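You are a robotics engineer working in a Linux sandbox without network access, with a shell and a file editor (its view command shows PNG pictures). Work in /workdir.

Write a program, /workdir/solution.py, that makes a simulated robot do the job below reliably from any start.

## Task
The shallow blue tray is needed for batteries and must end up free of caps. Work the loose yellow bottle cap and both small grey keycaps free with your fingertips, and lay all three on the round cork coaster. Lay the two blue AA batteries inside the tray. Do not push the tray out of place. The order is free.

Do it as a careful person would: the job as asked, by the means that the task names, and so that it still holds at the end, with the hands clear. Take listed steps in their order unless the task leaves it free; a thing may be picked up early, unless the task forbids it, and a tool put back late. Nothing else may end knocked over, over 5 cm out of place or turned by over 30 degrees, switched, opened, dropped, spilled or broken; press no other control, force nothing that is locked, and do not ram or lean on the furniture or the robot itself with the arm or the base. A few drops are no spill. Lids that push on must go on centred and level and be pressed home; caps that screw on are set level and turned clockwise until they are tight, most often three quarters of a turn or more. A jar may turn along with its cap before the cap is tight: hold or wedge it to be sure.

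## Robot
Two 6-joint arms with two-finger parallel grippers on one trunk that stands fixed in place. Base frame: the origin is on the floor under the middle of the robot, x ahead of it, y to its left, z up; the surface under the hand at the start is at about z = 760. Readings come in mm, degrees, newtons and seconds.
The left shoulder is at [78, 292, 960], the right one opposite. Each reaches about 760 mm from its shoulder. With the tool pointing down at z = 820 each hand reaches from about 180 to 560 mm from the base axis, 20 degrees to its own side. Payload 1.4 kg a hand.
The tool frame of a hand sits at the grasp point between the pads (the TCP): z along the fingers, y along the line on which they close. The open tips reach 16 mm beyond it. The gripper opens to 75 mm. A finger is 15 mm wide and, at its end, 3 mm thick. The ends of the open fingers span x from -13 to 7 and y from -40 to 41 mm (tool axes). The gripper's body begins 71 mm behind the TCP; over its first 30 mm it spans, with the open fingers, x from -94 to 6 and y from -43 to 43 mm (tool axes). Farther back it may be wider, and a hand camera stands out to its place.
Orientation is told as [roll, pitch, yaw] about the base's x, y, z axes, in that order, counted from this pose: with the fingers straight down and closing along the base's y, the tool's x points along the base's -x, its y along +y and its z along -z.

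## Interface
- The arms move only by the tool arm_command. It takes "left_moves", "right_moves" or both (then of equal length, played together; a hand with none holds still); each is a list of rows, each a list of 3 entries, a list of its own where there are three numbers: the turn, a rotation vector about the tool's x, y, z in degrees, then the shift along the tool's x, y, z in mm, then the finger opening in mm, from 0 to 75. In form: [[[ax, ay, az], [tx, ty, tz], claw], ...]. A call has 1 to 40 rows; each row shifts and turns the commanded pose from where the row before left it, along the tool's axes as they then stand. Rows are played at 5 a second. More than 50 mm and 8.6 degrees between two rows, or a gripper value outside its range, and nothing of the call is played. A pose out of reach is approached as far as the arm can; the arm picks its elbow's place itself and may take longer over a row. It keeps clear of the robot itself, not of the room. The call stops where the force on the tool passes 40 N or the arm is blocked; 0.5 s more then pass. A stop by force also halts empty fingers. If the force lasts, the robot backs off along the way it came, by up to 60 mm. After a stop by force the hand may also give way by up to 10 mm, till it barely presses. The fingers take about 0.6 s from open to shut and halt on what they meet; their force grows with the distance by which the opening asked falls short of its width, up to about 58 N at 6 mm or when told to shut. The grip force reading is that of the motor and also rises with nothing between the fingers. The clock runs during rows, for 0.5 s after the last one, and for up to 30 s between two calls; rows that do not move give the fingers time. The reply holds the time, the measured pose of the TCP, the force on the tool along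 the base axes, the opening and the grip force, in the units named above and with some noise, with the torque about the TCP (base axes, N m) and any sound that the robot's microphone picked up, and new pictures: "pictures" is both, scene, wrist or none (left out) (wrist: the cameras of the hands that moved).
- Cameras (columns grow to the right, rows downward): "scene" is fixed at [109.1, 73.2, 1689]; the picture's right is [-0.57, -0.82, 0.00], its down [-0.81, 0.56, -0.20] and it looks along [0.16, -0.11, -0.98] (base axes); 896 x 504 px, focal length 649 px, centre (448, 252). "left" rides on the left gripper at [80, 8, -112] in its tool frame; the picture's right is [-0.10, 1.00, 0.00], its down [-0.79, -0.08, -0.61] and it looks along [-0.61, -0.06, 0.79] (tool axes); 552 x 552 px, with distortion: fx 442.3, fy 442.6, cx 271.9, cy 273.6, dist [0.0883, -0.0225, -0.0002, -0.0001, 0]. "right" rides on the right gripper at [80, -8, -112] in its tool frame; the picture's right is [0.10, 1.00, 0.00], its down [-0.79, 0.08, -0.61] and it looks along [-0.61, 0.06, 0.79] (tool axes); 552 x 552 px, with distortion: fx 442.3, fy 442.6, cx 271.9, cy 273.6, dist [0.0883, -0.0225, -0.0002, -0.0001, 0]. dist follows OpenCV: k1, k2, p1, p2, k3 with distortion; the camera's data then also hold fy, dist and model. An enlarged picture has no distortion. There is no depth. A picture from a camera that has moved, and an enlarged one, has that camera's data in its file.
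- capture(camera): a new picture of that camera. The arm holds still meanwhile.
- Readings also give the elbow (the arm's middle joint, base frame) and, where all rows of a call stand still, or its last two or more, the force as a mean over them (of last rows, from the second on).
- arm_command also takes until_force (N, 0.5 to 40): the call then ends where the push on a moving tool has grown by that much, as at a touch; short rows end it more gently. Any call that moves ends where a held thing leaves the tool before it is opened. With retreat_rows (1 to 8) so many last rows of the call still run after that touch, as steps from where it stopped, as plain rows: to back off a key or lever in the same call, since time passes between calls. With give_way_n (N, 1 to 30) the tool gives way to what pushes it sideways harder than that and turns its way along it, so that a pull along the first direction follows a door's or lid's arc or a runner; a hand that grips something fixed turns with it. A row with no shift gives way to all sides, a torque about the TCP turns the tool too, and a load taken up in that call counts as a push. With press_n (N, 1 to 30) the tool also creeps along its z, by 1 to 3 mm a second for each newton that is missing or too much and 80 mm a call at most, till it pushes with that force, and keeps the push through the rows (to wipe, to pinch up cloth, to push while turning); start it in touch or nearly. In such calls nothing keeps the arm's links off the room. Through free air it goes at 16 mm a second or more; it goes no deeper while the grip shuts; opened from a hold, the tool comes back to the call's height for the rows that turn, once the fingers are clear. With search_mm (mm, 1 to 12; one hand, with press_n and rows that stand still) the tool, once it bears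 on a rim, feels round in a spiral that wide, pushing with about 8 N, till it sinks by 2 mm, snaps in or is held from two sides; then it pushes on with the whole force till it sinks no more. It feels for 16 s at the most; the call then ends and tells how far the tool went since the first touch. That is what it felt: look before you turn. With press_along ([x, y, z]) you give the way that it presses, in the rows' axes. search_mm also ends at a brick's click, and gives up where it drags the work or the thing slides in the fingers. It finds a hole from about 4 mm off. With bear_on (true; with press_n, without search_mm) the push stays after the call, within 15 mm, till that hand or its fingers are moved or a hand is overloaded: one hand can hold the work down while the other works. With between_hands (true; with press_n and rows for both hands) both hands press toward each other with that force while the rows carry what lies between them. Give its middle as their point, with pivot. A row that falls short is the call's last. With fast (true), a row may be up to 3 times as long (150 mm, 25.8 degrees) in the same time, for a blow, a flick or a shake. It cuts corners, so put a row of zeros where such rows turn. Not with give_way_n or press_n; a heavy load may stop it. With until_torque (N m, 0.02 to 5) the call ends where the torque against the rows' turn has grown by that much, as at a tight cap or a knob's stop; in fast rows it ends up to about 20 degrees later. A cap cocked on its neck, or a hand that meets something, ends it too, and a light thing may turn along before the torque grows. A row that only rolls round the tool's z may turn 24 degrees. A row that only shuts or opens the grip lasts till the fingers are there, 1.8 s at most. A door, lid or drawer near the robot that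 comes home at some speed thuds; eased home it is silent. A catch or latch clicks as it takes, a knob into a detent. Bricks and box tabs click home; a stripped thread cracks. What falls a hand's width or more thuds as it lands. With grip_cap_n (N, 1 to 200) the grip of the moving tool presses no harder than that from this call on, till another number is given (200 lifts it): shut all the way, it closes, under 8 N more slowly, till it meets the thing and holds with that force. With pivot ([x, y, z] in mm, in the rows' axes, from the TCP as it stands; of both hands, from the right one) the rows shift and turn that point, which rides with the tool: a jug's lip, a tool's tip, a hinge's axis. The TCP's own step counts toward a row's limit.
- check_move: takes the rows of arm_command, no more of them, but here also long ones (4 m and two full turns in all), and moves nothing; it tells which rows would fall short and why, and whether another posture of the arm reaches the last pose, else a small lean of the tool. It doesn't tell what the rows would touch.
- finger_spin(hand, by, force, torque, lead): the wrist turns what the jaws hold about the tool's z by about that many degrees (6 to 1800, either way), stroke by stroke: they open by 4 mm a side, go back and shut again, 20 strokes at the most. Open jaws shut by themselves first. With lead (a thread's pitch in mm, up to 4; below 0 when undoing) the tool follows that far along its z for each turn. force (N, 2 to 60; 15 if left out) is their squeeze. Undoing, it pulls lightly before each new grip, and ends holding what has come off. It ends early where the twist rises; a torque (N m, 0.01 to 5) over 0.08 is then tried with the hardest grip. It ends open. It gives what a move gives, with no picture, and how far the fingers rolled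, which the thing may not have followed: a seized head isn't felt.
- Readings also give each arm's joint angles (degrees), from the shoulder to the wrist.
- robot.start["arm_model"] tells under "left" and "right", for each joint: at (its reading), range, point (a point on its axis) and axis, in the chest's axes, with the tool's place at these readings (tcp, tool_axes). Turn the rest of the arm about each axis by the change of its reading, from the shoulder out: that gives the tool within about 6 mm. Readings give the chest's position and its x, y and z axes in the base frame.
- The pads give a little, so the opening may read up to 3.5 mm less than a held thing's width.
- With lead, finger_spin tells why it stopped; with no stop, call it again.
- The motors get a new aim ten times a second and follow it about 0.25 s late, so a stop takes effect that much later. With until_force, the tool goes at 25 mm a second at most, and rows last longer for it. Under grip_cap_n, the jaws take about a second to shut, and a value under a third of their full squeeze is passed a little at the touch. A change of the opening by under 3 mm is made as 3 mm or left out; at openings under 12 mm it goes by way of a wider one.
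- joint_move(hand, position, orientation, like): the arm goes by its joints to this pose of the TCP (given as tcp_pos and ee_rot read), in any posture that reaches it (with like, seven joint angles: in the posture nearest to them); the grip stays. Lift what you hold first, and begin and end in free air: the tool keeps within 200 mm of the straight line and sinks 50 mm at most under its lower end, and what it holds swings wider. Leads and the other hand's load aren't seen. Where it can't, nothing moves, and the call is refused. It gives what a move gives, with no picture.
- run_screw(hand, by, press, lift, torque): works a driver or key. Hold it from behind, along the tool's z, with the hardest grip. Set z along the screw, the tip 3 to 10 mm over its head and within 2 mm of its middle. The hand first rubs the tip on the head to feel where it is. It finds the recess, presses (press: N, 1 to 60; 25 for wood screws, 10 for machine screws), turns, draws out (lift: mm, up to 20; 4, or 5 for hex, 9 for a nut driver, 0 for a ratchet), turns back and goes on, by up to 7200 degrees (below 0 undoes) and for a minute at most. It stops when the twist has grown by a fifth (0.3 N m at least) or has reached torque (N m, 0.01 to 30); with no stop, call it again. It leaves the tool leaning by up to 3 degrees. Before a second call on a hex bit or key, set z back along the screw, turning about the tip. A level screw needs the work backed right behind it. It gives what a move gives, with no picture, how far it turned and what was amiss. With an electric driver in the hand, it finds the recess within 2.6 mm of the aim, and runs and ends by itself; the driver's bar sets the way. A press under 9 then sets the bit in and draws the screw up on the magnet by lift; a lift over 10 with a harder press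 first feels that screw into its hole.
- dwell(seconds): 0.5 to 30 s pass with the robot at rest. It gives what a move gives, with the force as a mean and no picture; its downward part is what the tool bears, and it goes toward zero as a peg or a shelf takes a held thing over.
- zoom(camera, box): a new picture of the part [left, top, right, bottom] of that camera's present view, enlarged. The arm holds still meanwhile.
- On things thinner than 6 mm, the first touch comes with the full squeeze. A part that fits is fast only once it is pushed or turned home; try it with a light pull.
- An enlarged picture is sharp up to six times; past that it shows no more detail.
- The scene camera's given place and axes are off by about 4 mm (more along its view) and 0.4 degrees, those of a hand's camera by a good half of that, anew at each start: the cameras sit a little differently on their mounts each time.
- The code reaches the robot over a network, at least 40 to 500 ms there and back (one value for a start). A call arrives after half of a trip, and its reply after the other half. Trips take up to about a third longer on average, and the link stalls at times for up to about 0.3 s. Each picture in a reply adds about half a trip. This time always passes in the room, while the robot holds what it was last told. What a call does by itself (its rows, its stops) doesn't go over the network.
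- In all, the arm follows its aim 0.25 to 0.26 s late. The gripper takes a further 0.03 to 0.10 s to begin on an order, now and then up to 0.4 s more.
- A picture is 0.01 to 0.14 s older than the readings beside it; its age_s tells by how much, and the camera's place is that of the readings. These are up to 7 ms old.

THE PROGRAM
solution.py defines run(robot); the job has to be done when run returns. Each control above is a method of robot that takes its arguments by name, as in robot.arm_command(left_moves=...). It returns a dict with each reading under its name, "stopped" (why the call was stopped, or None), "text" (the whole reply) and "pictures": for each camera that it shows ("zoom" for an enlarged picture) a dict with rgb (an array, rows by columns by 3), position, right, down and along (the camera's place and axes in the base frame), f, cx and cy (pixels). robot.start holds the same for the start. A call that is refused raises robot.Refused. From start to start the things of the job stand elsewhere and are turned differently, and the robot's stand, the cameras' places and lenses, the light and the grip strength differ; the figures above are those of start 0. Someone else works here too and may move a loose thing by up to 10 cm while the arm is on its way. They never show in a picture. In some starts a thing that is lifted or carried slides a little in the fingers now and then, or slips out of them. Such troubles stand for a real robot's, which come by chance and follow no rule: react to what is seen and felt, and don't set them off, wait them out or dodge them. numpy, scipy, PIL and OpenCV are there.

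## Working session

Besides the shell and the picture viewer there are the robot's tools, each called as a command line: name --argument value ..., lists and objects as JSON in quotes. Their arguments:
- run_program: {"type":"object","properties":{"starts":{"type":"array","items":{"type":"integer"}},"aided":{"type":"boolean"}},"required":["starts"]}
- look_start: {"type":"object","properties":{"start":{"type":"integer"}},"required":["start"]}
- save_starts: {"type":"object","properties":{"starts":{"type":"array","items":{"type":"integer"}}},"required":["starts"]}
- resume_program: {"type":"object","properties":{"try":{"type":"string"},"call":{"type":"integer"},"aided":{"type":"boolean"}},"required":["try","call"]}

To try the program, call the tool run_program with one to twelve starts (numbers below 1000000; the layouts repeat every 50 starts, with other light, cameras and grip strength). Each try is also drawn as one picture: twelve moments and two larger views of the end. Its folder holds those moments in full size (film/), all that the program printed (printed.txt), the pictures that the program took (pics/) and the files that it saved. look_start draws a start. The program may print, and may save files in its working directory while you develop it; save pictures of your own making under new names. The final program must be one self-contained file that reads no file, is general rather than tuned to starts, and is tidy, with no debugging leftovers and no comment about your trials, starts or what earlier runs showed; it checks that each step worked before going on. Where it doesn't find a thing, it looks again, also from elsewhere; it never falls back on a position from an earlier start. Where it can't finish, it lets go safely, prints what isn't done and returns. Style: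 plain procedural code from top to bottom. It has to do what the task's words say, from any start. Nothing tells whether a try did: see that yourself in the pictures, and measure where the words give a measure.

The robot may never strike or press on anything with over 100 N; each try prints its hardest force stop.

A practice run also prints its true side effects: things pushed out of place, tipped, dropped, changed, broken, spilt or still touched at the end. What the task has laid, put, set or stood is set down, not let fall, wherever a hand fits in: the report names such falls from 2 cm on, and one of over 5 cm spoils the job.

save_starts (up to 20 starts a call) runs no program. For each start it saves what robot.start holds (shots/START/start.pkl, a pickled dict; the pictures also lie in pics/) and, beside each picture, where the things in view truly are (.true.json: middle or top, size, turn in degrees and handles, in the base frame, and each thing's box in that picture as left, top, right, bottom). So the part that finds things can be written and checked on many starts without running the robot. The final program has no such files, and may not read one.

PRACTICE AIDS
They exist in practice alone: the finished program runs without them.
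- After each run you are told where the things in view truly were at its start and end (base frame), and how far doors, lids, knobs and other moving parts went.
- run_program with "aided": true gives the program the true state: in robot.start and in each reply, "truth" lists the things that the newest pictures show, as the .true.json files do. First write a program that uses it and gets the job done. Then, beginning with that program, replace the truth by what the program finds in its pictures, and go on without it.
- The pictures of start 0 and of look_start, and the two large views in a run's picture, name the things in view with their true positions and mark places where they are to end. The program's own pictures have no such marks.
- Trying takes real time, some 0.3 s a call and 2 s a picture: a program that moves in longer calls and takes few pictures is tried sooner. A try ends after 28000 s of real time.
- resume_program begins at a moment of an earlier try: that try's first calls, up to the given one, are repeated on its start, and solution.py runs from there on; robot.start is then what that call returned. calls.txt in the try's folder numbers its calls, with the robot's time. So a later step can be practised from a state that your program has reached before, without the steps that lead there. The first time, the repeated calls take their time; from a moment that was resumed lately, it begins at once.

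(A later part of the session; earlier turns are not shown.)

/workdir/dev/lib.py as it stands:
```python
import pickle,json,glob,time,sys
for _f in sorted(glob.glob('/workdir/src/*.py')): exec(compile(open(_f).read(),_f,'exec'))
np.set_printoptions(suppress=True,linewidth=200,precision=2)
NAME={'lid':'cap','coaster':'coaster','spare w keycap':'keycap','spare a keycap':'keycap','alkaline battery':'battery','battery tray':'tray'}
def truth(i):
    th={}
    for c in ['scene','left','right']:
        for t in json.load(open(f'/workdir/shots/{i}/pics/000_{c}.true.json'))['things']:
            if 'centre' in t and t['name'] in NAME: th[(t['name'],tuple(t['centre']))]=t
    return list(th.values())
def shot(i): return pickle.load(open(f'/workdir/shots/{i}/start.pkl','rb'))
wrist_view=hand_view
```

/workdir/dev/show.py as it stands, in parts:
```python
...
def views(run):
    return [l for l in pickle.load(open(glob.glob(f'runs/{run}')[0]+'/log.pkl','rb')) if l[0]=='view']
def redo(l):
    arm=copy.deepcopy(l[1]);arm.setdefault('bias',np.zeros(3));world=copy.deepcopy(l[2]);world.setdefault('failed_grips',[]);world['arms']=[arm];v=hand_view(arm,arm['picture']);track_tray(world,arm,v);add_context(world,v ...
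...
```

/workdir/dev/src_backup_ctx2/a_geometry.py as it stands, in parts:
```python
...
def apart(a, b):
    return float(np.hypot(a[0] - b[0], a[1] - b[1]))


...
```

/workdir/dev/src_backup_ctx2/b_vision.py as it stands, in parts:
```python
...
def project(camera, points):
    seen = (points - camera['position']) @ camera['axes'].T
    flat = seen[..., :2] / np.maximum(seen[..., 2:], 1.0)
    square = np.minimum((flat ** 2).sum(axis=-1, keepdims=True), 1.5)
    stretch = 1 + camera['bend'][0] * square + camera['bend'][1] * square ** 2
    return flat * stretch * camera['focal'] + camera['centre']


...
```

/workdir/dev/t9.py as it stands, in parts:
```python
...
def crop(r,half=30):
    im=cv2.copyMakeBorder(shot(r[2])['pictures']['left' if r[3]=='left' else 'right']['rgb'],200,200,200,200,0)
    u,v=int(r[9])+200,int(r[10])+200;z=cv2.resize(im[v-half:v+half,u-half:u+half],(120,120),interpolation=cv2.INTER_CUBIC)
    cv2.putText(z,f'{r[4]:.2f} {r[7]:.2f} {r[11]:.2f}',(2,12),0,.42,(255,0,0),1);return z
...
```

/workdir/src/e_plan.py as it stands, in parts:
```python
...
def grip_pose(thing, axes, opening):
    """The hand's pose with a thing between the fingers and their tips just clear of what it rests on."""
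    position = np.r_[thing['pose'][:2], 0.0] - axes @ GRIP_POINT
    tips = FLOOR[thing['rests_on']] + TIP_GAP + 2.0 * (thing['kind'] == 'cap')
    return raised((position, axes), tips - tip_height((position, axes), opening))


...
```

run_program --starts '[235,258,259,260,261,262,263,264]' --aided true

```text
start 235: the program ran to its end; ended at 286 s after 165 calls; force stops 0; side effects: none; picture: runs/031_start235/film.png
truly, at the start (base frame, mm): lid middle [500.0, -75.0, 770.0], turned -180.0 degrees; coaster middle [475.0, 211.0, 763.0], turned -108.0 degrees; spare w keycap middle [515.0, -22.0, 768.0], turned -180.0 degrees; spare a keycap middle [485.0, -22.0, 768.0], turned -180.0 degrees; alkaline battery middle [474.0, -168.0, 767.0], turned 128.0 degrees; battery tray top [500.0, -50.0, 763.0], turned -180.0 degrees; alkaline battery middle [530.0, -319.0, 767.0], turned 70.0 degrees; battery tray middle [500.0, -50.0, 767.0], turned -180.0 degrees; teal memory stick middle [614.0, -160.0, 764.0], turned -108.0 degrees; orange memory stick middle [622.0, -122.0, 764.0], turned -76.0 degrees; remote dim key middle [632.0, -287.0, 771.0], slid to -0.0 (shut 0.0, open 2.0); light strip remote middle [640.0, -255.0, 765.0], turned -180.0 degrees; remote colour key middle [645.0, -257.0, 771.0], slid to -0.0 (shut 0.0, open 2.0); remote power key middle [657.0, -226.0, 771.0], slid to -0.0 (shut 0.0, open 2.0); mobile phone middle [665.0, -13.0, 764.0], turned -156.0 degrees
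truly, at the end (base frame, mm): lid middle [458.0, 233.0, 772.0], turned -102.0 degrees; coaster middle [475.0, 211.0, 763.0], turned -108.0 degrees; spare w keycap middle [464.0, 192.0, 770.0], turned -177.0 degrees; spare a keycap middle [496.0, 211.0, 770.0], turned 165.0 degrees; alkaline battery middle [499.0, -27.0, 771.0], turned 180.0 degrees; battery tray top [500.0, -50.0, 763.0], turned -180.0 degrees; alkaline battery middle [505.0, -68.0, 771.0], turned 1.0 degrees; battery tray middle [500.0, -50.0, 767.0], turned -180.0 degrees; remote dim key middle [632.0, -287.0, 771.0], slid to -0.0 (shut 0.0, open 2.0)
truly, parts that move: remote dim key slides from 0 (shut) to 2 (open) mm: -0 at the start, -0 to -0 on the way, -0 at the end; remote colour key slides from 0 (shut) to 2 (open) mm: -0 at the start, -0 to -0 on the way, -0 at the end; remote power key slides from 0 (shut) to 2 (open) mm: -0 at the start, -0 to -0 on the way, -0 at the end
Done.

start 258: the program ran to its end; ended at 275 s after 193 calls; force stops 0; side effects: none; picture: runs/031_start258/film.png
truly, at the start (base frame, mm): lid middle [400.0, -25.0, 770.0], turned 180.0 degrees; coaster middle [306.0, 216.0, 763.0], turned 163.0 degrees; spare w keycap middle [415.0, 28.0, 768.0], turned 180.0 degrees; spare a keycap middle [385.0, 28.0, 768.0], turned 180.0 degrees; alkaline battery middle [370.0, -175.0, 767.0], turned -175.0 degrees; battery tray top [400.0, 0.0, 763.0], turned 180.0 degrees; alkaline battery middle [289.0, -171.0, 767.0], turned -88.0 degrees; teal memory stick middle [514.0, -110.0, 764.0], turned -108.0 degrees; remote dim key middle [532.0, -238.0, 771.0], slid to -0.0 (shut 0.0, open 2.0); remote colour key middle [545.0, -207.0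, 771.0], slid to -0.0 (shut 0.0, open 2.0); light strip remote middle [540.0, -205.0, 765.0], turned 180.0 degrees; battery tray middle [400.0, 0.0, 767.0], turned 180.0 degrees; remote power key middle [557.0, -176.0, 771.0], slid to -0.0 (shut 0.0, open 2.0); orange memory stick middle [522.0, -73.0, 764.0], turned -76.0 degrees; mobile phone middle [565.0, 37.0, 764.0], turned -156.0 degrees; wireless charging pad middle [672.0, -150.0, 764.0], turned 180.0 degrees
truly, at the end (base frame, mm): lid middle [293.0, 236.0, 772.0], turned -109.0 degrees; coaster middle [306.0, 216.0, 763.0], turned 163.0 degrees; spare w keycap middle [296.0, 198.0, 770.0], turned 132.0 degrees; spare a keycap middle [328.0, 218.0, 770.0], turned 163.0 degrees; alkaline battery middle [399.0, -22.0, 771.0], turned 180.0 degrees; remote dim key middle [532.0, -238.0, 771.0], slid to -0.0 (shut 0.0, open 2.0); light strip remote middle [540.0, -205.0, 765.0], turned 180.0 degrees; remote colour key middle [545.0, -207.0, 771.0], slid to -0.0 (shut 0.0, open 2.0); battery tray middle [400.0, 0.0, 767.0], turned 180.0 degrees; teal memory stick middle [514.0, -110.0, 764.0], turned -108.0 degrees; remote power key middle [557.0, -176.0, 771.0], slid to -0.0 (shut 0.0, open 2.0); spare drive middle [559.0, -493.0, 763.0], turned 22.0 degrees
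truly, parts that move: remote dim key slides from 0 (shut) to 2 (open) mm: -0 at the start, -0 to -0 on the way, -0 at the end; remote colour key slides from 0 (shut) to 2 (open) mm: -0 at the start, -0 to -0 on the way, -0 at the end; remote power key slides from 0 (shut) to 2 (open) mm: -0 at the start, -0 to -0 on the way, -0 at the end
Done.

start 259: the program ran to its end; ended at 274 s after 172 calls; force stops 0; side effects: none; picture: runs/031_start259/film.png
truly, at the start (base frame, mm): lid middle [400.0, 25.0, 770.0], turned 180.0 degrees; coaster middle [357.0, 285.0, 763.0], turned 36.0 degrees; spare w keycap middle [415.0, 78.0, 768.0], turned 180.0 degrees; spare a keycap middle [385.0, 78.0, 768.0], turned 180.0 degrees; alkaline battery middle [369.0, -65.0, 767.0], turned -77.0 degrees; battery tray top [400.0, 50.0, 763.0], turned 180.0 degrees; alkaline battery middle [303.0, -14.0, 767.0], turned 120.0 degrees; battery tray middle [400.0, 50.0, 767.0], turned 180.0 degrees; teal memory stick middle [514.0, -60.0, 764.0], turned -108.0 degrees; orange memory stick middle [522.0, -23.0, 764.0], turned -76.0 degrees; remote dim key middle [532.0, -188.0, 771.0], slid to -0.0 (shut 0.0, open 2.0); light strip remote middle [540.0, -155.0, 765.0], turned 180.0 degrees; remote colour key middle [545.0, -157.0, 771.0], slid to -0.0 (shut 0.0, open 2.0); remote power key middle [557.0, -126.0, 771.0], slid to -0.0 (shut 0.0, open 2.0); mobile phone middle [565.0, 87.0, 764.0], turned -156.0 degrees
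truly, at the end (base frame, mm): lid middle [344.0, 304.0, 772.0], turned -93.0 degrees; coaster middle [357.0, 285.0, 763.0], turned 36.0 degrees; spare w keycap middle [380.0, 288.0, 770.0], turned 180.0 degrees; spare a keycap middle [345.0, 266.0, 770.0], turned 134.0 degrees; alkaline battery middle [400.0, 75.0, 771.0], turned -180.0 degrees; battery tray top [400.0, 49.0, 763.0], turned 180.0 degrees; alkaline battery middle [397.0, 22.0, 771.0], turned 180.0 degrees; battery tray middle [400.0, 49.0, 767.0], turned 180.0 degrees; remote dim key middle [532.0, -188.0, 771.0], slid to -0.0 (shut 0.0, open 2.0); remote colour key middle [545.0, -157.0, 771.0], slid to -0.0 (shut 0.0, open 2.0); light strip remote middle [540.0, -155.0, 765.0], turned 180.0 degrees; spare drive middle [559.0, -443.0, 763.0], turned 22.0 degrees; remote power key middle [557.0, -126.0, 771.0], slid to -0.0 (shut 0.0, open 2.0); teal memory stick middle [514.0, -60.0, 764.0], turned -108.0 degrees; mobile phone middle [565.0, 87.0, 764.0], turned -156.0 degrees
truly, parts that move: remote dim key slides from 0 (shut) to 2 (open) mm: -0 at the start, -0 to -0 on the way, -0 at the end; remote colour key slides from 0 (shut) to 2 (open) mm: -0 at the start, -0 to -0 on the way, -0 at the end; remote power key slides from 0 (shut) to 2 (open) mm: -0 at the start, -0 to -0 on the way, -0 at the end
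Done.

start 260: the program ran to its end; ended at 263 s after 178 calls; force stops 0; side effects: none; picture: runs/031_start260/film.png
truly, at the start (base frame, mm): lid middle [400.0, -75.0, 770.0], turned 180.0 degrees; coaster middle [303.0, 156.0, 763.0], turned 13.0 degrees; spare w keycap middle [415.0, -22.0, 768.0], turned 180.0 degrees; spare a keycap middle [385.0, -22.0, 768.0], turned 180.0 degrees; alkaline battery middle [449.0, -298.0, 767.0], turned -148.0 degrees; battery tray top [400.0, -50.0, 763.0], turned 180.0 degrees; alkaline battery middle [316.0, -75.0, 767.0], turned 49.0 degrees; battery tray middle [400.0, -50.0, 767.0], turned 180.0 degrees; teal memory stick middle [514.0, -160.0, 764.0], turned -108.0 degrees; remote dim key middle [532.0, -288.0, 771.0], slid to -0.0 (shut 0.0, open 2.0); remote colour key middle [545.0, -257.0, 771.0], slid to -0.0 (shut 0.0, open 2.0); light strip remote middle [540.0, -255.0, 765.0], turned 180.0 degrees; remote power key middle [557.0, -226.0, 771.0], slid to -0.0 (shut 0.0, open 2.0); orange memory stick middle [522.0, -123.0, 764.0], turned -76.0 degrees; mobile phone middle [565.0, -13.0, 764.0], turned -156.0 degrees; wireless charging pad middle [672.0, -200.0, 764.0], turned 180.0 degrees
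truly, at the end (base frame, mm): lid middle [290.0, 177.0, 772.0], turned -132.0 degrees; coaster middle [303.0, 156.0, 763.0], turned 13.0 degrees; spare w keycap middle [291.0, 137.0, 770.0], turned 149.0 degrees; spare a keycap middle [326.0, 157.0, 770.0], turned 150.0 degrees; alkaline battery middle [400.0, -76.0, 771.0], turned 180.0 degrees; battery tray top [400.0, -50.0, 763.0], turned 180.0 degrees; alkaline battery middle [400.0, -28.0, 771.0], turned 0.0 degrees; remote dim key middle [532.0, -288.0, 771.0], slid to -0.0 (shut 0.0, open 2.0); battery tray middle [400.0, -50.0, 767.0], turned 180.0 degrees; light strip remote middle [540.0, -255.0, 765.0], turned 180.0 degrees; remote colour key middle [545.0, -257.0, 771.0], slid to -0.0 (shut 0.0, open 2.0); teal memory stick middle [514.0, -160.0, 764.0], turned -108.0 degrees; remote power key middle [557.0, -226.0, 771.0], slid to -0.0 (shut 0.0, open 2.0); orange memory stick middle [522.0, -123.0, 764.0], turned -76.0 degrees
truly, parts that move: remote dim key slides from 0 (shut) to 2 (open) mm: -0 at the start, -0 to -0 on the way, -0 at the end; remote colour key slides from 0 (shut) to 2 (open) mm: -0 at the start, -0 to -0 on the way, -0 at the end; remote power key slides from 0 (shut) to 2 (open) mm: -0 at the start, -0 to -0 on the way, -0 at the end
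Done.

start 261: the program ran to its end; ended at 304 s after 195 calls; force stops 0; side effects: spare keycap a tipped; picture: runs/031_start261/film.png
truly, at the start (base frame, mm): lid middle [450.0, -25.0, 770.0], turned 180.0 degrees; coaster middle [327.0, 90.0, 763.0], turned 68.0 degrees; spare w keycap middle [465.0, 28.0, 768.0], turned 180.0 degrees; spare a keycap middle [435.0, 28.0, 768.0], turned 180.0 degrees; alkaline battery middle [484.0, -262.0, 767.0], turned 70.0 degrees; battery tray top [450.0, 0.0, 763.0], turned 180.0 degrees; alkaline battery middle [411.0, -98.0, 767.0], turned 136.0 degrees; battery tray middle [450.0, 0.0, 767.0], turned 180.0 degrees; teal memory stick middle [564.0, -110.0, 764.0], turned -108.0 degrees; orange memory stick middle [572.0, -73.0, 764.0], turned -76.0 degrees; remote dim key middle [582.0, -238.0, 771.0], slid to -0.0 (shut 0.0, open 2.0); light strip remote middle [590.0, -205.0, 765.0], turned 180.0 degrees; remote colour key middle [595.0, -207.0, 771.0], slid to -0.0 (shut 0.0, open 2.0); remote power key middle [607.0, -177.0, 771.0], slid to -0.0 (shut 0.0, open 2.0); mobile phone middle [615.0, 37.0, 764.0], turned -156.0 degrees
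truly, at the end (base frame, mm): lid middle [315.0, 113.0, 772.0], turned -129.0 degrees; coaster middle [327.0, 90.0, 763.0], turned 68.0 degrees; spare w keycap middle [315.0, 70.0, 770.0], turned 139.0 degrees; spare a keycap middle [346.0, 96.0, 770.0], turned 141.0 degrees; alkaline battery middle [451.0, -22.0, 771.0], turned 0.0 degrees; battery tray top [450.0, 0.0, 763.0], turned 180.0 degrees; alkaline battery middle [449.0, 17.0, 771.0], turned -180.0 degrees; remote dim key middle [582.0, -238.0, 771.0], slid to -0.0 (shut 0.0, open 2.0); battery tray middle [450.0, 0.0, 767.0], turned 180.0 degrees; light strip remote middle [590.0, -205.0, 765.0], turned 180.0 degrees; remote colour key middle [595.0, -207.0, 771.0], slid to -0.0 (shut 0.0, open 2.0); teal memory stick middle [564.0, -110.0, 764.0], turned -108.0 degrees
truly, parts that move: remote dim key slides from 0 (shut) to 2 (open) mm: -0 at the start, -0 to -0 on the way, -0 at the end; remote colour key slides from 0 (shut) to 2 (open) mm: -0 at the start, -0 to -0 on the way, -0 at the end; remote power key slides from 0 (shut) to 2 (open) mm: -0 at the start, -0 to -0 on the way, -0 at the end
Done.

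start 262: the program ran to its end; ended at 327 s after 169 calls; force stops 0; side effects: none; picture: runs/031_start262/film.png
truly, at the start (base frame, mm): lid middle [450.0, 25.0, 770.0], turned 180.0 degrees; coaster middle [426.0, 266.0, 763.0], turned 97.0 degrees; spare w keycap middle [465.0, 78.0, 768.0], turned 180.0 degrees; spare a keycap middle [435.0, 78.0, 768.0], turned 180.0 degrees; alkaline battery middle [446.0, -72.0, 767.0], turned 112.0 degrees; battery tray top [450.0, 50.0, 763.0], turned 180.0 degrees; alkaline battery middle [374.0, -145.0, 767.0], turned 130.0 degrees; battery tray middle [450.0, 50.0, 767.0], turned 180.0 degrees; teal memory stick middle [564.0, -60.0, 764.0], turned -108.0 degrees; remote dim key middle [582.0, -188.0, 771.0], slid to -0.0 (shut 0.0, open 2.0); orange memory stick middle [572.0, -23.0, 764.0], turned -76.0 degrees; light strip remote middle [590.0, -155.0, 765.0], turned 180.0 degrees; remote colour key middle [595.0, -157.0, 771.0], slid to -0.0 (shut 0.0, open 2.0); mobile phone middle [615.0, 87.0, 764.0], turned -156.0 degrees; microfibre cloth middle [693.0, 395.0, 763.0], its own corners [[799.0, 530.0, 763.0], [561.0, 501.0, 763.0], [586.0, 260.0, 764.0], [829.0, 288.0, 764.0]], 100% lying open; wireless charging pad middle [722.0, -100.0, 764.0], turned 180.0 degrees
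truly, at the end (base frame, mm): lid middle [412.0, 285.0, 772.0], turned 144.0 degrees; coaster middle [426.0, 266.0, 763.0], turned 97.0 degrees; spare w keycap middle [415.0, 247.0, 770.0], turned 144.0 degrees; spare a keycap middle [448.0, 267.0, 770.0], turned 174.0 degrees; alkaline battery middle [448.0, 70.0, 771.0], turned 180.0 degrees; battery tray top [450.0, 50.0, 763.0], turned 180.0 degrees; alkaline battery middle [450.0, 25.0, 771.0], turned -180.0 degrees; battery tray middle [450.0, 50.0, 767.0], turned 180.0 degrees; remote dim key middle [582.0, -188.0, 771.0], slid to -0.0 (shut 0.0, open 2.0); light strip remote middle [590.0, -155.0, 765.0], turned 180.0 degrees; remote colour key middle [595.0, -157.0, 771.0], slid to -0.0 (shut 0.0, open 2.0)
truly, parts that move: remote dim key slides from 0 (shut) to 2 (open) mm: -0 at the start, -0 to -0 on the way, -0 at the end; remote colour key slides from 0 (shut) to 2 (open) mm: -0 at the start, -0 to -0 on the way, -0 at the end; remote power key slides from 0 (shut) to 2 (open) mm: -0 at the start, -0 to -0 on the way, -0 at the end
Done.

start 263: the program ran to its end; ended at 1158 s after 739 calls; force stops 0; side effects: spare keycap w tipped; picture: runs/031_start263/film.png
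truly, at the start (base frame, mm): lid middle [400.0, -25.0, 770.0], turned 180.0 degrees; coaster middle [283.0, 175.0, 763.0], turned 74.0 degrees; spare w keycap middle [415.0, 28.0, 768.0], turned 180.0 degrees; spare a keycap middle [385.0, 28.0, 768.0], turned 180.0 degrees; alkaline battery middle [462.0, -182.0, 767.0], turned 1.0 degrees; battery tray top [400.0, 0.0, 763.0], turned 180.0 degrees; alkaline battery middle [311.0, -173.0, 767.0], turned -121.0 degrees; battery tray middle [400.0, 0.0, 767.0], turned 180.0 degrees; remote dim key middle [532.0, -238.0, 771.0], slid to -0.0 (shut 0.0, open 2.0); teal memory stick middle [514.0, -110.0, 764.0], turned -108.0 degrees; remote colour key middle [545.0, -207.0, 771.0], slid to -0.0 (shut 0.0, open 2.0); light strip remote middle [540.0, -205.0, 765.0], turned 180.0 degrees; remote power key middle [557.0, -176.0, 771.0], slid to -0.0 (shut 0.0, open 2.0); orange memory stick middle [522.0, -73.0, 764.0], turned -76.0 degrees; mobile phone middle [565.0, 37.0, 764.0], turned -156.0 degrees; wireless charging pad middle [672.0, -150.0, 764.0], turned 180.0 degrees
truly, at the end (base frame, mm): lid middle [271.0, 195.0, 772.0], turned -122.0 degrees; coaster middle [283.0, 175.0, 763.0], turned 74.0 degrees; spare w keycap middle [421.0, 49.0, 771.0], turned -104.0 degrees; spare a keycap middle [271.0, 154.0, 770.0], turned 153.0 degrees; alkaline battery middle [402.0, -15.0, 771.0], turned -1.0 degrees; battery tray top [404.0, 5.0, 763.0], turned 179.0 degrees; alkaline battery middle [405.0, 34.0, 771.0], turned 160.0 degrees; remote dim key middle [532.0, -238.0, 771.0], slid to -0.0 (shut 0.0, open 2.0); light strip remote middle [540.0, -205.0, 765.0], turned 180.0 degrees; remote colour key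 middle [545.0, -207.0, 771.0], slid to -0.0 (shut 0.0, open 2.0); battery tray middle [404.0, 5.0, 767.0], turned 179.0 degrees; remote power key middle [557.0, -176.0, 771.0], slid to -0.0 (shut 0.0, open 2.0); teal memory stick middle [514.0, -110.0, 764.0], turned -108.0 degrees; spare drive middle [559.0, -493.0, 763.0], turned 22.0 degrees; orange memory stick middle [522.0, -73.0, 764.0], turned -76.0 degrees
truly, parts that move: remote dim key slides from 0 (shut) to 2 (open) mm: -0 at the start, -0 to -0 on the way, -0 at the end; remote colour key slides from 0 (shut) to 2 (open) mm: -0 at the start, -0 to -0 on the way, -0 at the end; remote power key slides from 0 (shut) to 2 (open) mm: -0 at the start, -0 to -0 on the way, -0 at the end; bay 1 contact spring slides from 0 (shut) to 3 (open) mm: -0 at the start, -0 to -0 on the way, -0 at the end; bay 2 contact spring slides from 0 (shut) to 3 (open) mm: -0 at the start, -0 to -0 on the way, -0 at the end; bay 3 contact spring slides from 0 (shut) to 3 (open) mm: -0 at the start, -0 to -0 on the way, -0 at the end; bay 4 contact spring slides from 0 (shut) to 3 (open) mm: -0 at the start, -0 to -0 on the way, -0 at the end
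Not done: 1 keycap not brought to the coaster

start 264: the program ran to its end; ended at 352 s after 164 calls; force stops 0; side effects: none; picture: runs/031_start264/film.png
truly, at the start (base frame, mm): lid middle [450.0, 25.0, 770.0], turned 180.0 degrees; coaster middle [353.0, 278.0, 763.0], turned 101.0 degrees; spare w keycap middle [465.0, 78.0, 768.0], turned 180.0 degrees; spare a keycap middle [435.0, 78.0, 768.0], turned 180.0 degrees; alkaline battery middle [438.0, -60.0, 767.0], turned -76.0 degrees; battery tray top [450.0, 50.0, 763.0], turned 180.0 degrees; alkaline battery middle [516.0, -136.0, 767.0], turned -108.0 degrees; battery tray middle [450.0, 50.0, 767.0], turned 180.0 degrees; teal memory stick middle [564.0, -60.0, 764.0], turned -108.0 degrees; remote dim key middle [582.0, -188.0, 771.0], slid to -0.0 (shut 0.0, open 2.0); orange memory stick middle [572.0, -23.0, 764.0], turned -76.0 degrees; light strip remote middle [590.0, -155.0, 765.0], turned 180.0 degrees; remote colour key middle [595.0, -157.0, 771.0], slid to -0.0 (shut 0.0, open 2.0); remote power key middle [607.0, -127.0, 771.0], slid to -0.0 (shut 0.0, open 2.0); mobile phone middle [615.0, 87.0, 764.0], turned -156.0 degrees
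truly, at the end (base frame, mm): lid middle [341.0, 297.0, 772.0], turned -94.0 degrees; coaster middle [353.0, 278.0, 763.0], turned 101.0 degrees; spare w keycap middle [341.0, 260.0, 770.0], turned 146.0 degrees; spare a keycap middle [374.0, 279.0, 770.0], turned 178.0 degrees; alkaline battery middle [447.0, 72.0, 771.0], turned -180.0 degrees; battery tray top [450.0, 50.0, 763.0], turned 180.0 degrees; alkaline battery middle [448.0, 29.0, 771.0], turned 180.0 degrees; battery tray middle [450.0, 50.0, 767.0], turned 180.0 degrees; remote dim key middle [582.0, -188.0, 771.0], slid to -0.0 (shut 0.0, open 2.0); light strip remote middle [590.0, -155.0, 765.0], turned 180.0 degrees; remote colour key middle [595.0, -157.0, 771.0], slid to -0.0 (shut 0.0, open 2.0)
truly, parts that move: remote dim key slides from 0 (shut) to 2 (open) mm: -0 at the start, -0 to -0 on the way, -0 at the end; remote colour key slides from 0 (shut) to 2 (open) mm: -0 at the start, -0 to -0 on the way, -0 at the end; remote power key slides from 0 (shut) to 2 (open) mm: -0 at the start, -0 to -0 on the way, -0 at the end
Done.
```

```bash
cd /workdir && export OMP_NUM_THREADS=1 OPENBLAS_NUM_THREADS=1; python dev/sm.py '031*' | cut -c1-1500
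```

```text
031:235 V31 | capl40 g31.0/7.8 r31.0/10.3 i i | keyl26 g16.2/6.9 r16.2/10.3 i | keyl26 g14.1/10.4 r24.2/11.6 g15.0/8.4 r15.0/10.9 i | batr19 g13.6/-0.5 r13.4/5.2 i | batr12 g13.4/3.3 r13.4/9.3 i i
031:258 V35 | capl5 g31.1/7.2 r31.1/10.6 i | keyl5 g15.3/7.8 r15.3/10.5 i i | keyl19 g15.3/7.8 r15.3/10.2 i | batr5 g13.7/-1.6 r13.7/8.7 i | batr5 g13.4/-0.5 r13.4/9.1 i i
031:259 V28 | capl5 g31.2/7.1 r31.2/11.1 i | keyl19 g15.2/8.2 r15.2/12.1 i | keyl5 g16.8/5.3 r16.8/8.8 i | batr12 g13.7/0.5 r13.7/8.1 i | batr5 g13.7/-0.3 r13.7/5.6 i i
031:260 V29 | capl12 g31.1/7.8 r30.8/11.3 i | keyl19 g15.7/7.3 r14.9/9.7 i | keyl5 g15.1/7.8 r15.1/10.0 i | batr5 g13.8/0.3 r13.8/6.8 i | batr5 g13.8/-0.9 r13.8/7.2 i i
031:261 V33 | capl19 g31.2/10.1 r31.2/13.3 i | keyl5 g15.3/8.0 STOP@14(stopped in row 6 (left hand): the held thing left the) LAYX@15 | keyl19 g14.8/9.0 r23.7/9.3 g14.3/10.0 r13.5/14.4 i | keyl5 g16.9/1.5 r16.9/10.1 i | batr12 g13.8/-0.3 r13.8/7.8 i | batr5 g13.8/-0.5 r13.8/9.3 i i 
    a k: @0[435,28,768] @15[375,18,764] @24[346,96,770]
031:262 V34 | capl5 X@10 | capl5 g30.9/11.0 r30.9/13.8 i | keyl5 g15.7/7.2 r15.7/9.0 i | keyl19 g14.8/8.7 r23.7/9.7 g15.0/8.6 r15.0/11.8 i | batr19 X@23 i | batr19 g13.7/0.4 r13.7/6.2 i | batr12 g13.7/-0.7 r13.6/7.8 i i
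031:263 V180 | capl5 g31.0/7.4 r31.0/10.4 i | keyl5 g15.7/7.1 r15.7/10.3 i | keyl19 g14.1/9.6 r25.0/9.8 g16.6/5.4 STOP@19(stopped in row 4 (left hand): the held thing left the) LAYX@20 Lkey | keyl5 X@26 | keyl5 X@27 i Lkey | batr5 g13.8/1.1 i r13.8/6.4 Lkey i | keyl5 X@71 i | batr19 g13.4/-0.2 r13.4/12.0 i i i | keyl33 X@81 i | keyl26 X@84 i Lkey i i Lkey i | keyr26 g0.0/6.8 r24.6/7.8 X@125 i | keyr33 g0.0/7.2 r25.0/7.5 X@128 i | keyr40 g0.0/7.1 r24.6/8.9 X@132 i | keyr26 g0.0/6.9 r25.0/7.0 X@135 i | keyr33 X@137 i | keyr40 g0.0/7.0 r25.3/7.6 X@141 i | keyr33 g0.0/6.9 r25.0/7.2 X@144 i | keyr40 g0.0/7.2 r25.0/7.4 X@148 i | keyr26 g0.0/6.8 r25.0/7.2 X@151 i | keyr33 g0.0/7.3 r25.0/8.5 X@154 i | keyr40 g0.0/7.3 r25.0/7.5 X@158 i | keyr33 g0.0/7.2 r25.0/7.4 X@161 i | keyr40 g0.0/7.4 r25.3/7.5 X@165 i | keyr33 g0.0/7.1 r24.3/7.8 X@168 i | keyr33 X@170 i | keyr40 g0.0/7.6 r25.3/8.0 X@174 i | keyr33 X@176 i | keyr40 g0.0/7.4 r25.3/9.0 X@180 tray@78[4, 4, -1] 
    w k: @0[415,28,768] @20[405,35,771] @78[421,49,771] 
    bat: @0[462,-182,767] @0[311,-173,767] @60[399,-19,771] @78[402,-15,771] @78[405,34,771]
031:264 V30 | capl5 g31.1/9.9 r31.1/13.1 i | keyl5 g14.6/9.1 r23.5/9.5 g15.7/7.2 r15.4/11.0 i i | keyl19 g14.3/9.2 r25.1/9.3 g15.4/7.8 r15.1/12.2 i | batr26 g13.5/0.7 r13.5/8.2 i | batr19 g13.5/-1.8 r13.5/6.0 i i
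```

```bash
cd /workdir && grep -n "take keycap" runs/031_start261/dev.txt; awk '/> take keycap/{c++} c>=1' runs/031_start261/dev.txt | awk '/> take battery/{exit} {print}' | cut -c1-190
```

```text
61:> take keycap left yaw 2 lean 5 open 22.0 merit 4.2
84:> take keycap left yaw 2 lean 19 open 24.0 merit 4.9
116:> take keycap left yaw -4 lean 5 open 25.0 merit 5.8
> take keycap left yaw 2 lean 5 open 22.0 merit 4.2
  49 t94 move l [430.4  29.6 839. ] err [-0.3  0.3  1.5] F [-5.8, 4.0, -0.3] w 21.6
 V13 l G tra[447,0,1]* bat[410,-100,-40] key[432,28,0]* key[462,28,1]* coa[324,90,0] bat[490,-264,71] cap[312,114,0]
  51 t96 move l [433.1  27.8 821.5] err [ 0.5  0.3 -0.1] F [-4.3, 3.1, 2.4] w 21.6
  52 t98 move l [433.1  27.8 804. ] err [ 0.7 -0.   1.7] F [-0.7, 0.3, 1.5] w 21.6
 V14 l G tra[447,-1,1]* bat[410,-101,-40] key[432,26,0]* key[462,27,0]* coa[324,89,0] bat[489,-265,71] cap[312,113,0]
  54 t100 move l [433.1  26.5 801. ] err [-0.6  0.8  0.3] F [-1.1, 1.4, 1.5] w 21.6
  55 t102 move l [433.1  26.5 797. ] err [ 1.6 -0.3  0.3] F [-0.4, 0.1, 1.4] w 21.6
  56 t102 move l [433.1  26.5 791. ] err [-0.6  0.6 -2.9] F [1.8, -2.3, 1.2] w 21.6
  57 t104 move l [433.1  26.5 787. ] err [0.5 0.4 0.8] F [-4.6, 2.3, 1.5] w 21.6
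  58 t105 move l [433.1  26.5 784. ] err [ 0.2  0.1 -0.5] F [1.1, 0.1, 1.9] w 21.6
  fingers 0.0 -> 15.3 11.5 shift [-0.2  0.6  1. ] tips 8.0
  60 t109 move l [433.1  27.1 810.4] err [-1.2  0.2 -0.7] F [7.6, -5.2, -2.2] w 14.8
< take True
> lay
   !! stopped in row 6 (left hand): the held thing left the tool; the commanded pose is now the measured one ght_elbow: [18.0, -298.0, 1217.0] | left joints allow a turn about the tool's z o
  61 t112 move l [313.5  68.8 813.4] err [10.  -1.7 -1.1] F [0.3, 0.6, -0.4] w 0.0
 V15 l - tra[447,-1,1] bat[410,-101,-40] key[462,27,0] coa[323,86,0]* bat[489,-265,71] cap[312,109,0]*
< lay False
> let_go
< let_go None
  63 t115 move l [313.1  76.4 950.5] err [ 0.2 -0.3  0.8] F [0.7, -0.3, -1.0] w 74.6
 V16 l G tra[448,-2,0]* bat[410,-102,-40] key[463,26,2]* coa[323,87,0]* bat[489,-266,70] cap[312,110,0] key[374,12,-4]*
> take keycap left yaw 2 lean 19 open 24.0 merit 4.9
  65 t120 move l [461.2  25.7 839.6] err [0.8 1.3 1.8] F [-4.8, 2.6, 0.0] w 23.7
 V17 l G tra[449,-1,1]* bat[412,-100,-40] key[464,28,0]* coa[323,88,0] bat[492,-264,71] cap[311,111,0] key[375,13,-4]
  67 t122 move l [461.5  27.5 822.1] err [-0.8  1.1 -1.9] F [-2.2, 1.9, 0.8] w 23.7
  68 t124 move l [461.5  27.5 804.6] err [0.7 0.1 1.4] F [-0.2, -0.3, 1.2] w 23.7
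 V18 l G tra[449,-1,1]* bat[411,-100,-40] key[464,28,0]* coa[323,89,0] bat[491,-264,71] cap[311,112,0] key[375,13,-4]
  70 t126 move l [461.3  27.6 801.6] err [ 0.3  0.1 -0.5] F [0.0, 0.0, 1.5] w 23.7
  71 t127 move l [461.3  27.6 797.6] err [ 0.1  0.2 -0.7] F [0.4, -0.3, 1.9] w 23.7
  72 t128 move l [461.3  27.6 791.6] err [-1.7  1.9 -2. ] F [-3.4, 1.7, 0.5] w 23.7
  73 t130 move l [461.3  27.6 787.6] err [ 0.9  0.4 -0.5] F [-4.4, 1.9, 1.8] w 23.7
  74 t131 move l [461.3  27.6 784.6] err [ 0.8 -1.9  1.7] F [1.2, -0.4, 1.9] w 23.7
  fingers 0.0 -> 14.8 12.6 shift [ 0.  -0.1 -0.1] tips 9.0
  fingers 24.0 -> 24.2 0.0 shift [-0.1  0.2  0.3] tips 9.3
  77 t138 move l [461.3  27.6 783.9] err [ 0.6 -0.8  1.7] F [1.2, 0.3, 1.5] w 24.2
  fingers 0.0 -> 14.3 10.6 shift [0.2 0.2 1.4] tips 10.0
  79 t143 move l [462.1  27.  813.1] err [ 0.9 -0.7 -0.5] F [0.6, -0.6, -1.9] w 14.3
< take True
> lay
  80 t145 move l [310.5  69.7 816. ] err [ 0.8 -0.1  0.5] F [3.5, -2.4, -1.2] w 13.5
 V19 l - tra[449,-1,1] bat[411,-100,-40] coa[324,86,0]* bat[491,-264,71] cap[313,109,0]* key[375,13,-4]
  82 t148 move l [311.6  66.8 807. ] err [-2.1  1.5 -1.5] F [-2.0, 1.7, 0.7] w 13.5
  83 t149 move l [311.6  66.8 803. ] err [ 1.5 -0.9  1.3] F [-3.1, 3.0, 0.6] w 13.5
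  84 t150 move l [311.6  66.8 797. ] err [-0.1 -0.5  0.5] F [1.0, 0.0, 1.4] w 13.5
  85 t152 move l [311.6  66.8 793. ] err [1.  0.6 0. ] F [-0.6, 0.1, 2.7] w 13.5
  86 t153 move l [311.6  66.8 790. ] err [ 0.3 -0.6  1.3] F [0.9, -0.1, 1.2] w 13.5
  fingers 25.0 -> 24.4 0.2 shift [-0.4  0.3  0.2] tips 14.4
  88 t157 move l [311.5  66.5 812.1] err [ 1.4 -0.6  1.3] F [-0.4, 0.1, -1.9] w 24.4
< lay True
> inspect keycap
  89 t158 move l [314.7  63.8 901. ] err [-0.9  1.3  0.6] F [-4.9, 4.5, -1.5] w 74.6
 V20 l - tra[449,-1,1] bat[411,-100,-40] coa[323,90,0]* bat[491,-264,71] cap[311,112,0]* key[374,14,-4]* key[311,69,49]*
< inspect None
> take keycap left yaw -4 lean 5 open 25.0 merit 5.8
  91 t162 move l [374.4  14.4 835.4] err [ 1.1 -2.4  1.1] F [-5.4, 3.5, -0.1] w 25.0
 V21 l G tra[448,0,1]* bat[411,-99,-42]* coa[323,91,0] bat[490,-264,70] cap[311,114,0] key[375,17,-3]* key[311,70,49]
  93 t165 move l [376.   17.  817.9] err [-1.7  1.3 -1.8] F [-3.8, 2.5, 1.1] w 25.0
  94 t166 move l [376.   17.  800.4] err [-0.  -0.2  0.6] F [-1.3, 0.3, 1.7] w 25.0
 V22 l - tra[448,0,1] bat[411,-99,-42] coa[323,91,0] bat[490,-264,70] cap[311,114,0] key[377,16,-5]* key[311,70,49]
  96 t169 move l [378.1  16.4 797.4] err [ 0.1 -0.5 -0.4] F [-4.5, 4.5, 0.2] w 25.0
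  97 t170 move l [378.1  16.4 793.4] err [ 0.1 -0.2 -0.6] F [-2.6, 0.7, 0.6] w 25.0
  98 t171 move l [378.1  16.4 787.4] err [-0.5  0.2  0.4] F [-0.1, -0.3, 1.3] w 25.0
  99 t172 move l [378.1  16.4 783.4] err [-0.5 -0.1  0.1] F [-0.2, 0.0, 1.3] w 25.0
  100 t173 move l [378.1  16.4 780.4] err [-1.   0.5 -0.7] F [-0.5, -0.1, 1.6] w 25.0
  101 t174 move l [378.1  16.4 777.4] err [-0.9  0.4  0.4] F [0.2, -0.9, 2.3] w 25.0
  102 t175 move l [378.1  16.4 774.4] err [-0.9  0.4  3.2] F [-1.9, 0.3, 4.1] w 25.0
  fingers 0.0 -> 16.9 13.7 shift [-0.  -0.4  0.4] tips 1.5
  104 t180 move l [377.2  16.5 803.9] err [-0.1  0.9 -2.3] F [0.2, -0.2, -2.4] w 16.9
< take True
> lay
  105 t182 move l [345.5  90.6 812.4] err [-0.  -1.2  0.4] F [2.6, -3.0, -1.2] w 16.9
 V23 l - tra[448,0,1] bat[411,-99,-42] coa[325,89,0]* bat[490,-264,70] cap[313,112,0]* key[313,68,50]*
  107 t185 move l [347.9  88.6 803.4] err [-3.3  2.1 -2.4] F [-0.4, 0.4, 1.3] w 16.9
  108 t186 move l [347.9  88.6 799.4] err [1.3 0.1 1.1] F [-3.1, 1.8, -0.1] w 16.9
  109 t187 move l [347.9  88.6 793.4] err [-1.   1.  -0.7] F [-0.1, -0.6, 1.1] w 16.9
  110 t188 move l [347.9  88.6 789.4] err [ 0.4 -0.9  1. ] F [-3.6, 3.0, 0.6] w 16.9
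  111 t190 move l [347.9  88.6 786.4] err [-0.2  0.6  0.3] F [0.8, 0.5, 1.9] w 16.9
  fingers 25.0 -> 25.0 0.1 shift [ 0.2  0.8 -0.1] tips 10.1
  113 t194 move l [347.9  90.  811.5] err [-0.4 -0.2 -0.6] F [0.4, -0.1, -2.4] w 25.0
< lay True
> inspect keycap
  114 t195 move l [349.4  88.  901. ] err [-0.8  2.2  0.7] F [-0.5, 0.5, -0.7] w 74.6
 V24 l G tra[449,2,0]* bat[411,-97,-43] coa[324,91,0]* bat[490,-262,70] cap[312,114,0] key[313,70,49]* key[345,95,51]*
< inspect None
```

```bash
cd /workdir && cat > dev/slips.py <<'E'
import sys,glob,re,numpy as np
n=0;tot=0
for f in sorted(glob.glob('/workdir/runs/0[1-9]*/dev.txt')):
    t=open(f).read()
    if 'DROP' in t or '> take' not in t: continue
    n+=1;o=[];kind=None;g=None;ws=[]
    for l in t.split('\n'):
        if l.startswith('> take'): kind=l.split()[2][:3];g=None
        elif l.startswith('  fingers 0.0'): g=float(l.split()[3]);tips=l.split()[-1];ws=[g]
        elif l.startswith('  fingers') and g is not None:
            if len(ws)>2 and max(ws)-min(ws)>0.45: o.append(f'{kind}{tips}:'+'>'.join(str(w) for k,w in enumerate(ws) if k==0 or w!=ws[k-1]))
            g=None
        elif ' move ' in l and g is not None:
            ws.append(float(l.split()[-1]))
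            if ws[-1]<3:
                if g>3:o.append(f'LOST {kind}{tips}:'+'>'.join(map(str,ws)))
                g=None
    if o: print(f.split('/')[-2],*o)
print(n)
E
python dev/slips.py; ls runs/031_start261/pics | tail -12
```

```text
011_start5 key6.9:15.6>15.0
014_start5 key5.4:16.7>15.3
014_start6 key5.5:16.6>15.3>15.0
021_start135 key8.9:15.0>13.8
022_start114 LOST key9.8:14.2>13.0>0.0
023_start114 key8.2:15.1>14.4
024_start211 key9.0:14.8>14.1
025_start217 key7.7:15.6>15.4>14.9
031_start260 key7.3:15.7>14.9
031_start261 LOST key8.0:15.3>14.8>0.0 key10.0:14.3>13.5
031_start263 LOST key5.4:16.6>16.6>0.0
86
192_right.json
192_right.png
194_right.json
194_right.png
198_right.json
198_right.png
212_right.json
212_right.png
222_right.json
222_right.png
228_left.json
228_left.png
```

```bash
cd /workdir && awk '/> take keycap/{c++} c>=2' runs/031_start263/dev.txt | head -42 | cut -c1-200; cat dev/show.py
```

```text
> take keycap left yaw -1 lean 19 open 25.0 merit 5.0
  74 t134 move l [412.1  25.3 839.6] err [ 0.8 -0.2 -0.9] F [-4.0, 3.9, 1.0] w 25.0
 V18 l G tra[399,-3,-1]* key[415,25,-2]* coa[282,173,0] bat[458,-186,0] bat[310,-176,58] cap[271,193,0] key[271,152,-30]
  76 t136 move l [412.2  24.9 822.1] err [-1.3  0.3 -0.6] F [-0.4, 0.7, 1.8] w 25.0
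  77 t138 move l [412.2  24.9 804.6] err [ 0.6 -0.5  0.6] F [0.6, -0.4, 1.6] w 25.0
 V19 l G tra[399,-2,-1]* key[415,26,-2]* coa[283,174,0] bat[458,-185,0] bat[311,-175,58] cap[272,194,0] key[272,153,-30]
  79 t140 move l [412.8  25.7 801.6] err [ 0.7  0.8 -0.4] F [1.5, -1.3, 1.6] w 25.0
  80 t142 move l [412.8  25.7 797.6] err [-0.8 -0.3 -0. ] F [-0.4, -0.8, 1.4] w 25.0
  81 t143 move l [412.8  25.7 791.6] err [0.9 0.3 0.3] F [0.5, -0.6, 2.1] w 25.0
  82 t144 move l [412.8  25.7 787.6] err [-0.2 -1.1  0.4] F [0.8, -1.4, 1.5] w 25.0
  83 t145 move l [412.8  25.7 784.6] err [0.3 0.4 1.1] F [-0.3, 0.5, 1.9] w 25.0
  fingers 0.0 -> 14.1 13.5 shift [ 0.8 -1.   1. ] tips 9.6
  fingers 25.0 -> 25.3 0.1 shift [ 1.  -0.7  0.2] tips 9.8
  86 t152 move l [412.8  25.7 783.2] err [-1.6  0.9 -1. ] F [-1.5, 0.4, 2.0] w 25.3
  fingers 0.0 -> 16.6 13.0 shift [0.4 0.1 0.3] tips 5.4
  88 t158 move l [411.6  26.7 808.5] err [-1.2  0.5 -2. ] F [0.3, 0.0, -2.4] w 16.6
< take True
> lay
   !! stopped in row 4 (left hand): the held thing left the tool; the commanded pose is now the measured one ight_elbow: [23.0, -299.0, 1218.1] | left joints allow a turn about the tool's z of: [140.0
  89 t160 move l [303.1 176.1 813. ] err [ 65.1 -89.1  -0.7] F [-0.8, 0.2, 0.0] w 0.0
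 V20 l G tra[399,0,-1]* coa[283,176,0] bat[458,-184,0] bat[311,-173,58] cap[272,196,0] key[271,155,-30]
< lay False
> let_go
< let_go None
  91 t162 move l [356.9  94.7 950.5] err [-2.1  1.1  6.8] F [-5.8, 3.5, -3.4] w 74.9
 V21 l G tra[401,-1,-1]* coa[285,175,0] bat[461,-184,0] bat[313,-174,58] cap[274,195,0] key[274,154,-30]
> leads keycap
  93 t166 move l [230. 310. 980.] err [-0.6  0.7  1.1] F [2.4, -1.3, 2.1] w 74.9
< leads [[409.0, 28.0], [375.0, 41.0], [626.0, -169.0]]
  94 t169 move l [388.   43.7 928.9] err [ 4.2 -2.9  0.1] F [-5.4, 4.9, -1.7] w 74.9
 V22 l G tra[400,-2,-1]* coa[285,175,0] bat[459,-186,0] bat[311,-175,58] cap[274,195,0] key[274,153,-30]
  96 t172 move l [365.6  49.  930.6] err [-0.1  1.1 -0.2] F [6.0, -4.3, 1.2] w 74.9
 V23 l G tra[400,-3,-1]* coa[284,174,0] bat[459,-187,0] bat[311,-176,58] cap[273,194,0] key[273,152,-30]
  98 t176 move l [230. 310. 980.] err [-1.5 -1.3  3.9] F [1.0, -2.1, -0.2] w 74.9
  99 t178 move r [ 560.9 -183.9  916.6] err [ 0.8  0.6 -1.9] F [-12.4, -3.9, -2.0] w 74.9
 V24 r - tra[400,-3,-1] coa[284,174,0] bat[459,-187,0] bat[311,-176,58] cap[273,194,0] key[273,152,-30]
  101 t183 move r [ 230. -310.  980.] err [-2.5 -1.9 -0.4] F [2.7, 0.9, 0.3] w 74.9
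  102 t185 move l [307.3 119.3 970.4] err [-0.1 -1.6 -0.4] F [-2.2, 1.4, -1.9] w 74.9
 V25 l G tra[399,-4,-1]* coa[284,173,0] bat[458,-187,0] bat[310,-176,58] cap[273,193,0] key[273,152,-30] key[409,30,29]*
> take keycap left yaw -61 lean 5 open 22.0 merit 4.3
  104 t189 move l [409.1  29.4 839. ] err [ 1.3  4.5 -0.3] F [-5.0, 3.6, 0.3] w 22.1
 V26 l G tra[400,-3,-1]* coa[285,174,0] bat[459,-187,0] bat[311,-176,58] cap[273,194,0] key[273,153,-30] key[409,34,4]*
exec(open('dev/lib.py').read())
import copy,os;ROUGH=os.environ.get('R')
# usage: show.py run:view ... ; redraws the survey of these views
def views(run):
    return [l for l in pickle.load(open(glob.glob(f'runs/{run}')[0]+'/log.pkl','rb')) if l[0]=='view']
def redo(l):
    arm=copy.deepcopy(l[1]);arm.setdefault('bias',np.zeros(3));world=copy.deepcopy(l[2]);world.setdefault('failed_grips',[]);world['arms']=[arm];v=hand_view(arm,arm['picture']);track_tray(world,arm,v);add_context(world,v);return arm,world,v
if __name__=='__main__':
    o=[];C={}
    for a in sys.argv[1:]:
        run,k=a.split(':');C.setdefault(run,None);C[run]=C[run] or views(run);arm,world,v=redo(C[run][int(k)])
        im=np.clip(v['sharp']*1.1,0,255).astype(np.uint8)[:400].copy();im[cv2.Canny((v['clear'][:400]*255).astype(np.uint8),50,100)>0]=(90,90,255);txt=[]
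        for kind in('coaster','battery','cap','keycap'):
            for t in measure(world,v,kind)+[dict(t,quality=0) for t in spot(v,kind) if apart(t['pose'],v['middle'])<40 and kind!='coaster' and ROUGH]:
                z=FLOOR[t.get('rests_on','desk')];P=to_world(t['pose'],solid(kind) if kind!='coaster' else contour(kind,6),z)
                cv2.polylines(im,[cv2.convexHull(project(v['camera'],P).round().astype(np.int32))],True,(255,0,0) if t['quality']>.6 else (255,255,255),1)
                txt.append(f"{kind[:3]}{np.round(t['pose']).astype(int).tolist()} q{t['quality']:.2f} s{t['score']:.2f} a{t['alone']:.2f} v{t['seen']:.2f}")
        cv2.putText(im,a[-12:],(5,395),0,.5,(255,255,255),1);o.append(im);print(a,'; '.join(txt))
    while len(o)%3:o.append(o[0]*0)
    cv2.imwrite('dev/v.png',np.vstack([np.hstack(o[k:k+3]) for k in range(0,len(o),3)])[:,:,::-1])
```

```bash
cd /workdir && export OMP_NUM_THREADS=1 OPENBLAS_NUM_THREADS=1; cat dev/lib.py; cat > dev/crop.py <<'E'
exec(open('dev/show.py').read().split("if __name__")[0])
# usage: crop.py run:view ... ; enlarged crops round each true keycap
o=[];C={}
for a in sys.argv[1:]:
    run,k=a.split(':');C.setdefault(run,None);C[run]=C[run] or views(run);l=C[run][int(k)];arm,world,v=redo(l)
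    for t in l[3]:
        if 'keycap' in t['name'] and 'centre' in t and apart(t['centre'],v['middle'])<70:
            p=project(v['camera'],np.array(t['centre'],float));d=np.linalg.norm(v['camera']['position']-t['centre']);h=int(22*442/d)
            im=cv2.getRectSubPix(arm['picture']['rgb'],(2*h,2*h),tuple(map(float,p)));im=cv2.resize(im,(260,260),interpolation=cv2.INTER_CUBIC)
            im=np.clip(255*(im/255.)**.7,0,255).astype(np.uint8);cv2.putText(im,a[-7:]+t['name'][5:7],(3,14),0,.5,(255,0,0),1);o.append(im)
while len(o)%5:o.append(o[0]*0)
cv2.imwrite('dev/v.png',np.vstack([np.hstack(o[k:k+5]) for k in range(0,len(o),5)])[:,:,::-1])
E
python dev/crop.py 031_start261:{13,14,16,21,22,24} 031_start263:{21,22,25,26,27,28,29}
```

```text
import pickle,json,glob,time,sys
for _f in sorted(glob.glob('/workdir/src/*.py')): exec(compile(open(_f).read(),_f,'exec'))
np.set_printoptions(suppress=True,linewidth=200,precision=2)
NAME={'lid':'cap','coaster':'coaster','spare w keycap':'keycap','spare a keycap':'keycap','alkaline battery':'battery','battery tray':'tray'}
def truth(i):
    th={}
    for c in ['scene','left','right']:
        for t in json.load(open(f'/workdir/shots/{i}/pics/000_{c}.true.json'))['things']:
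            if 'centre' in t and t['name'] in NAME: th[(t['name'],tuple(t['centre']))]=t
    return list(th.values())
def shot(i): return pickle.load(open(f'/workdir/shots/{i}/start.pkl','rb'))
wrist_view=hand_view
```

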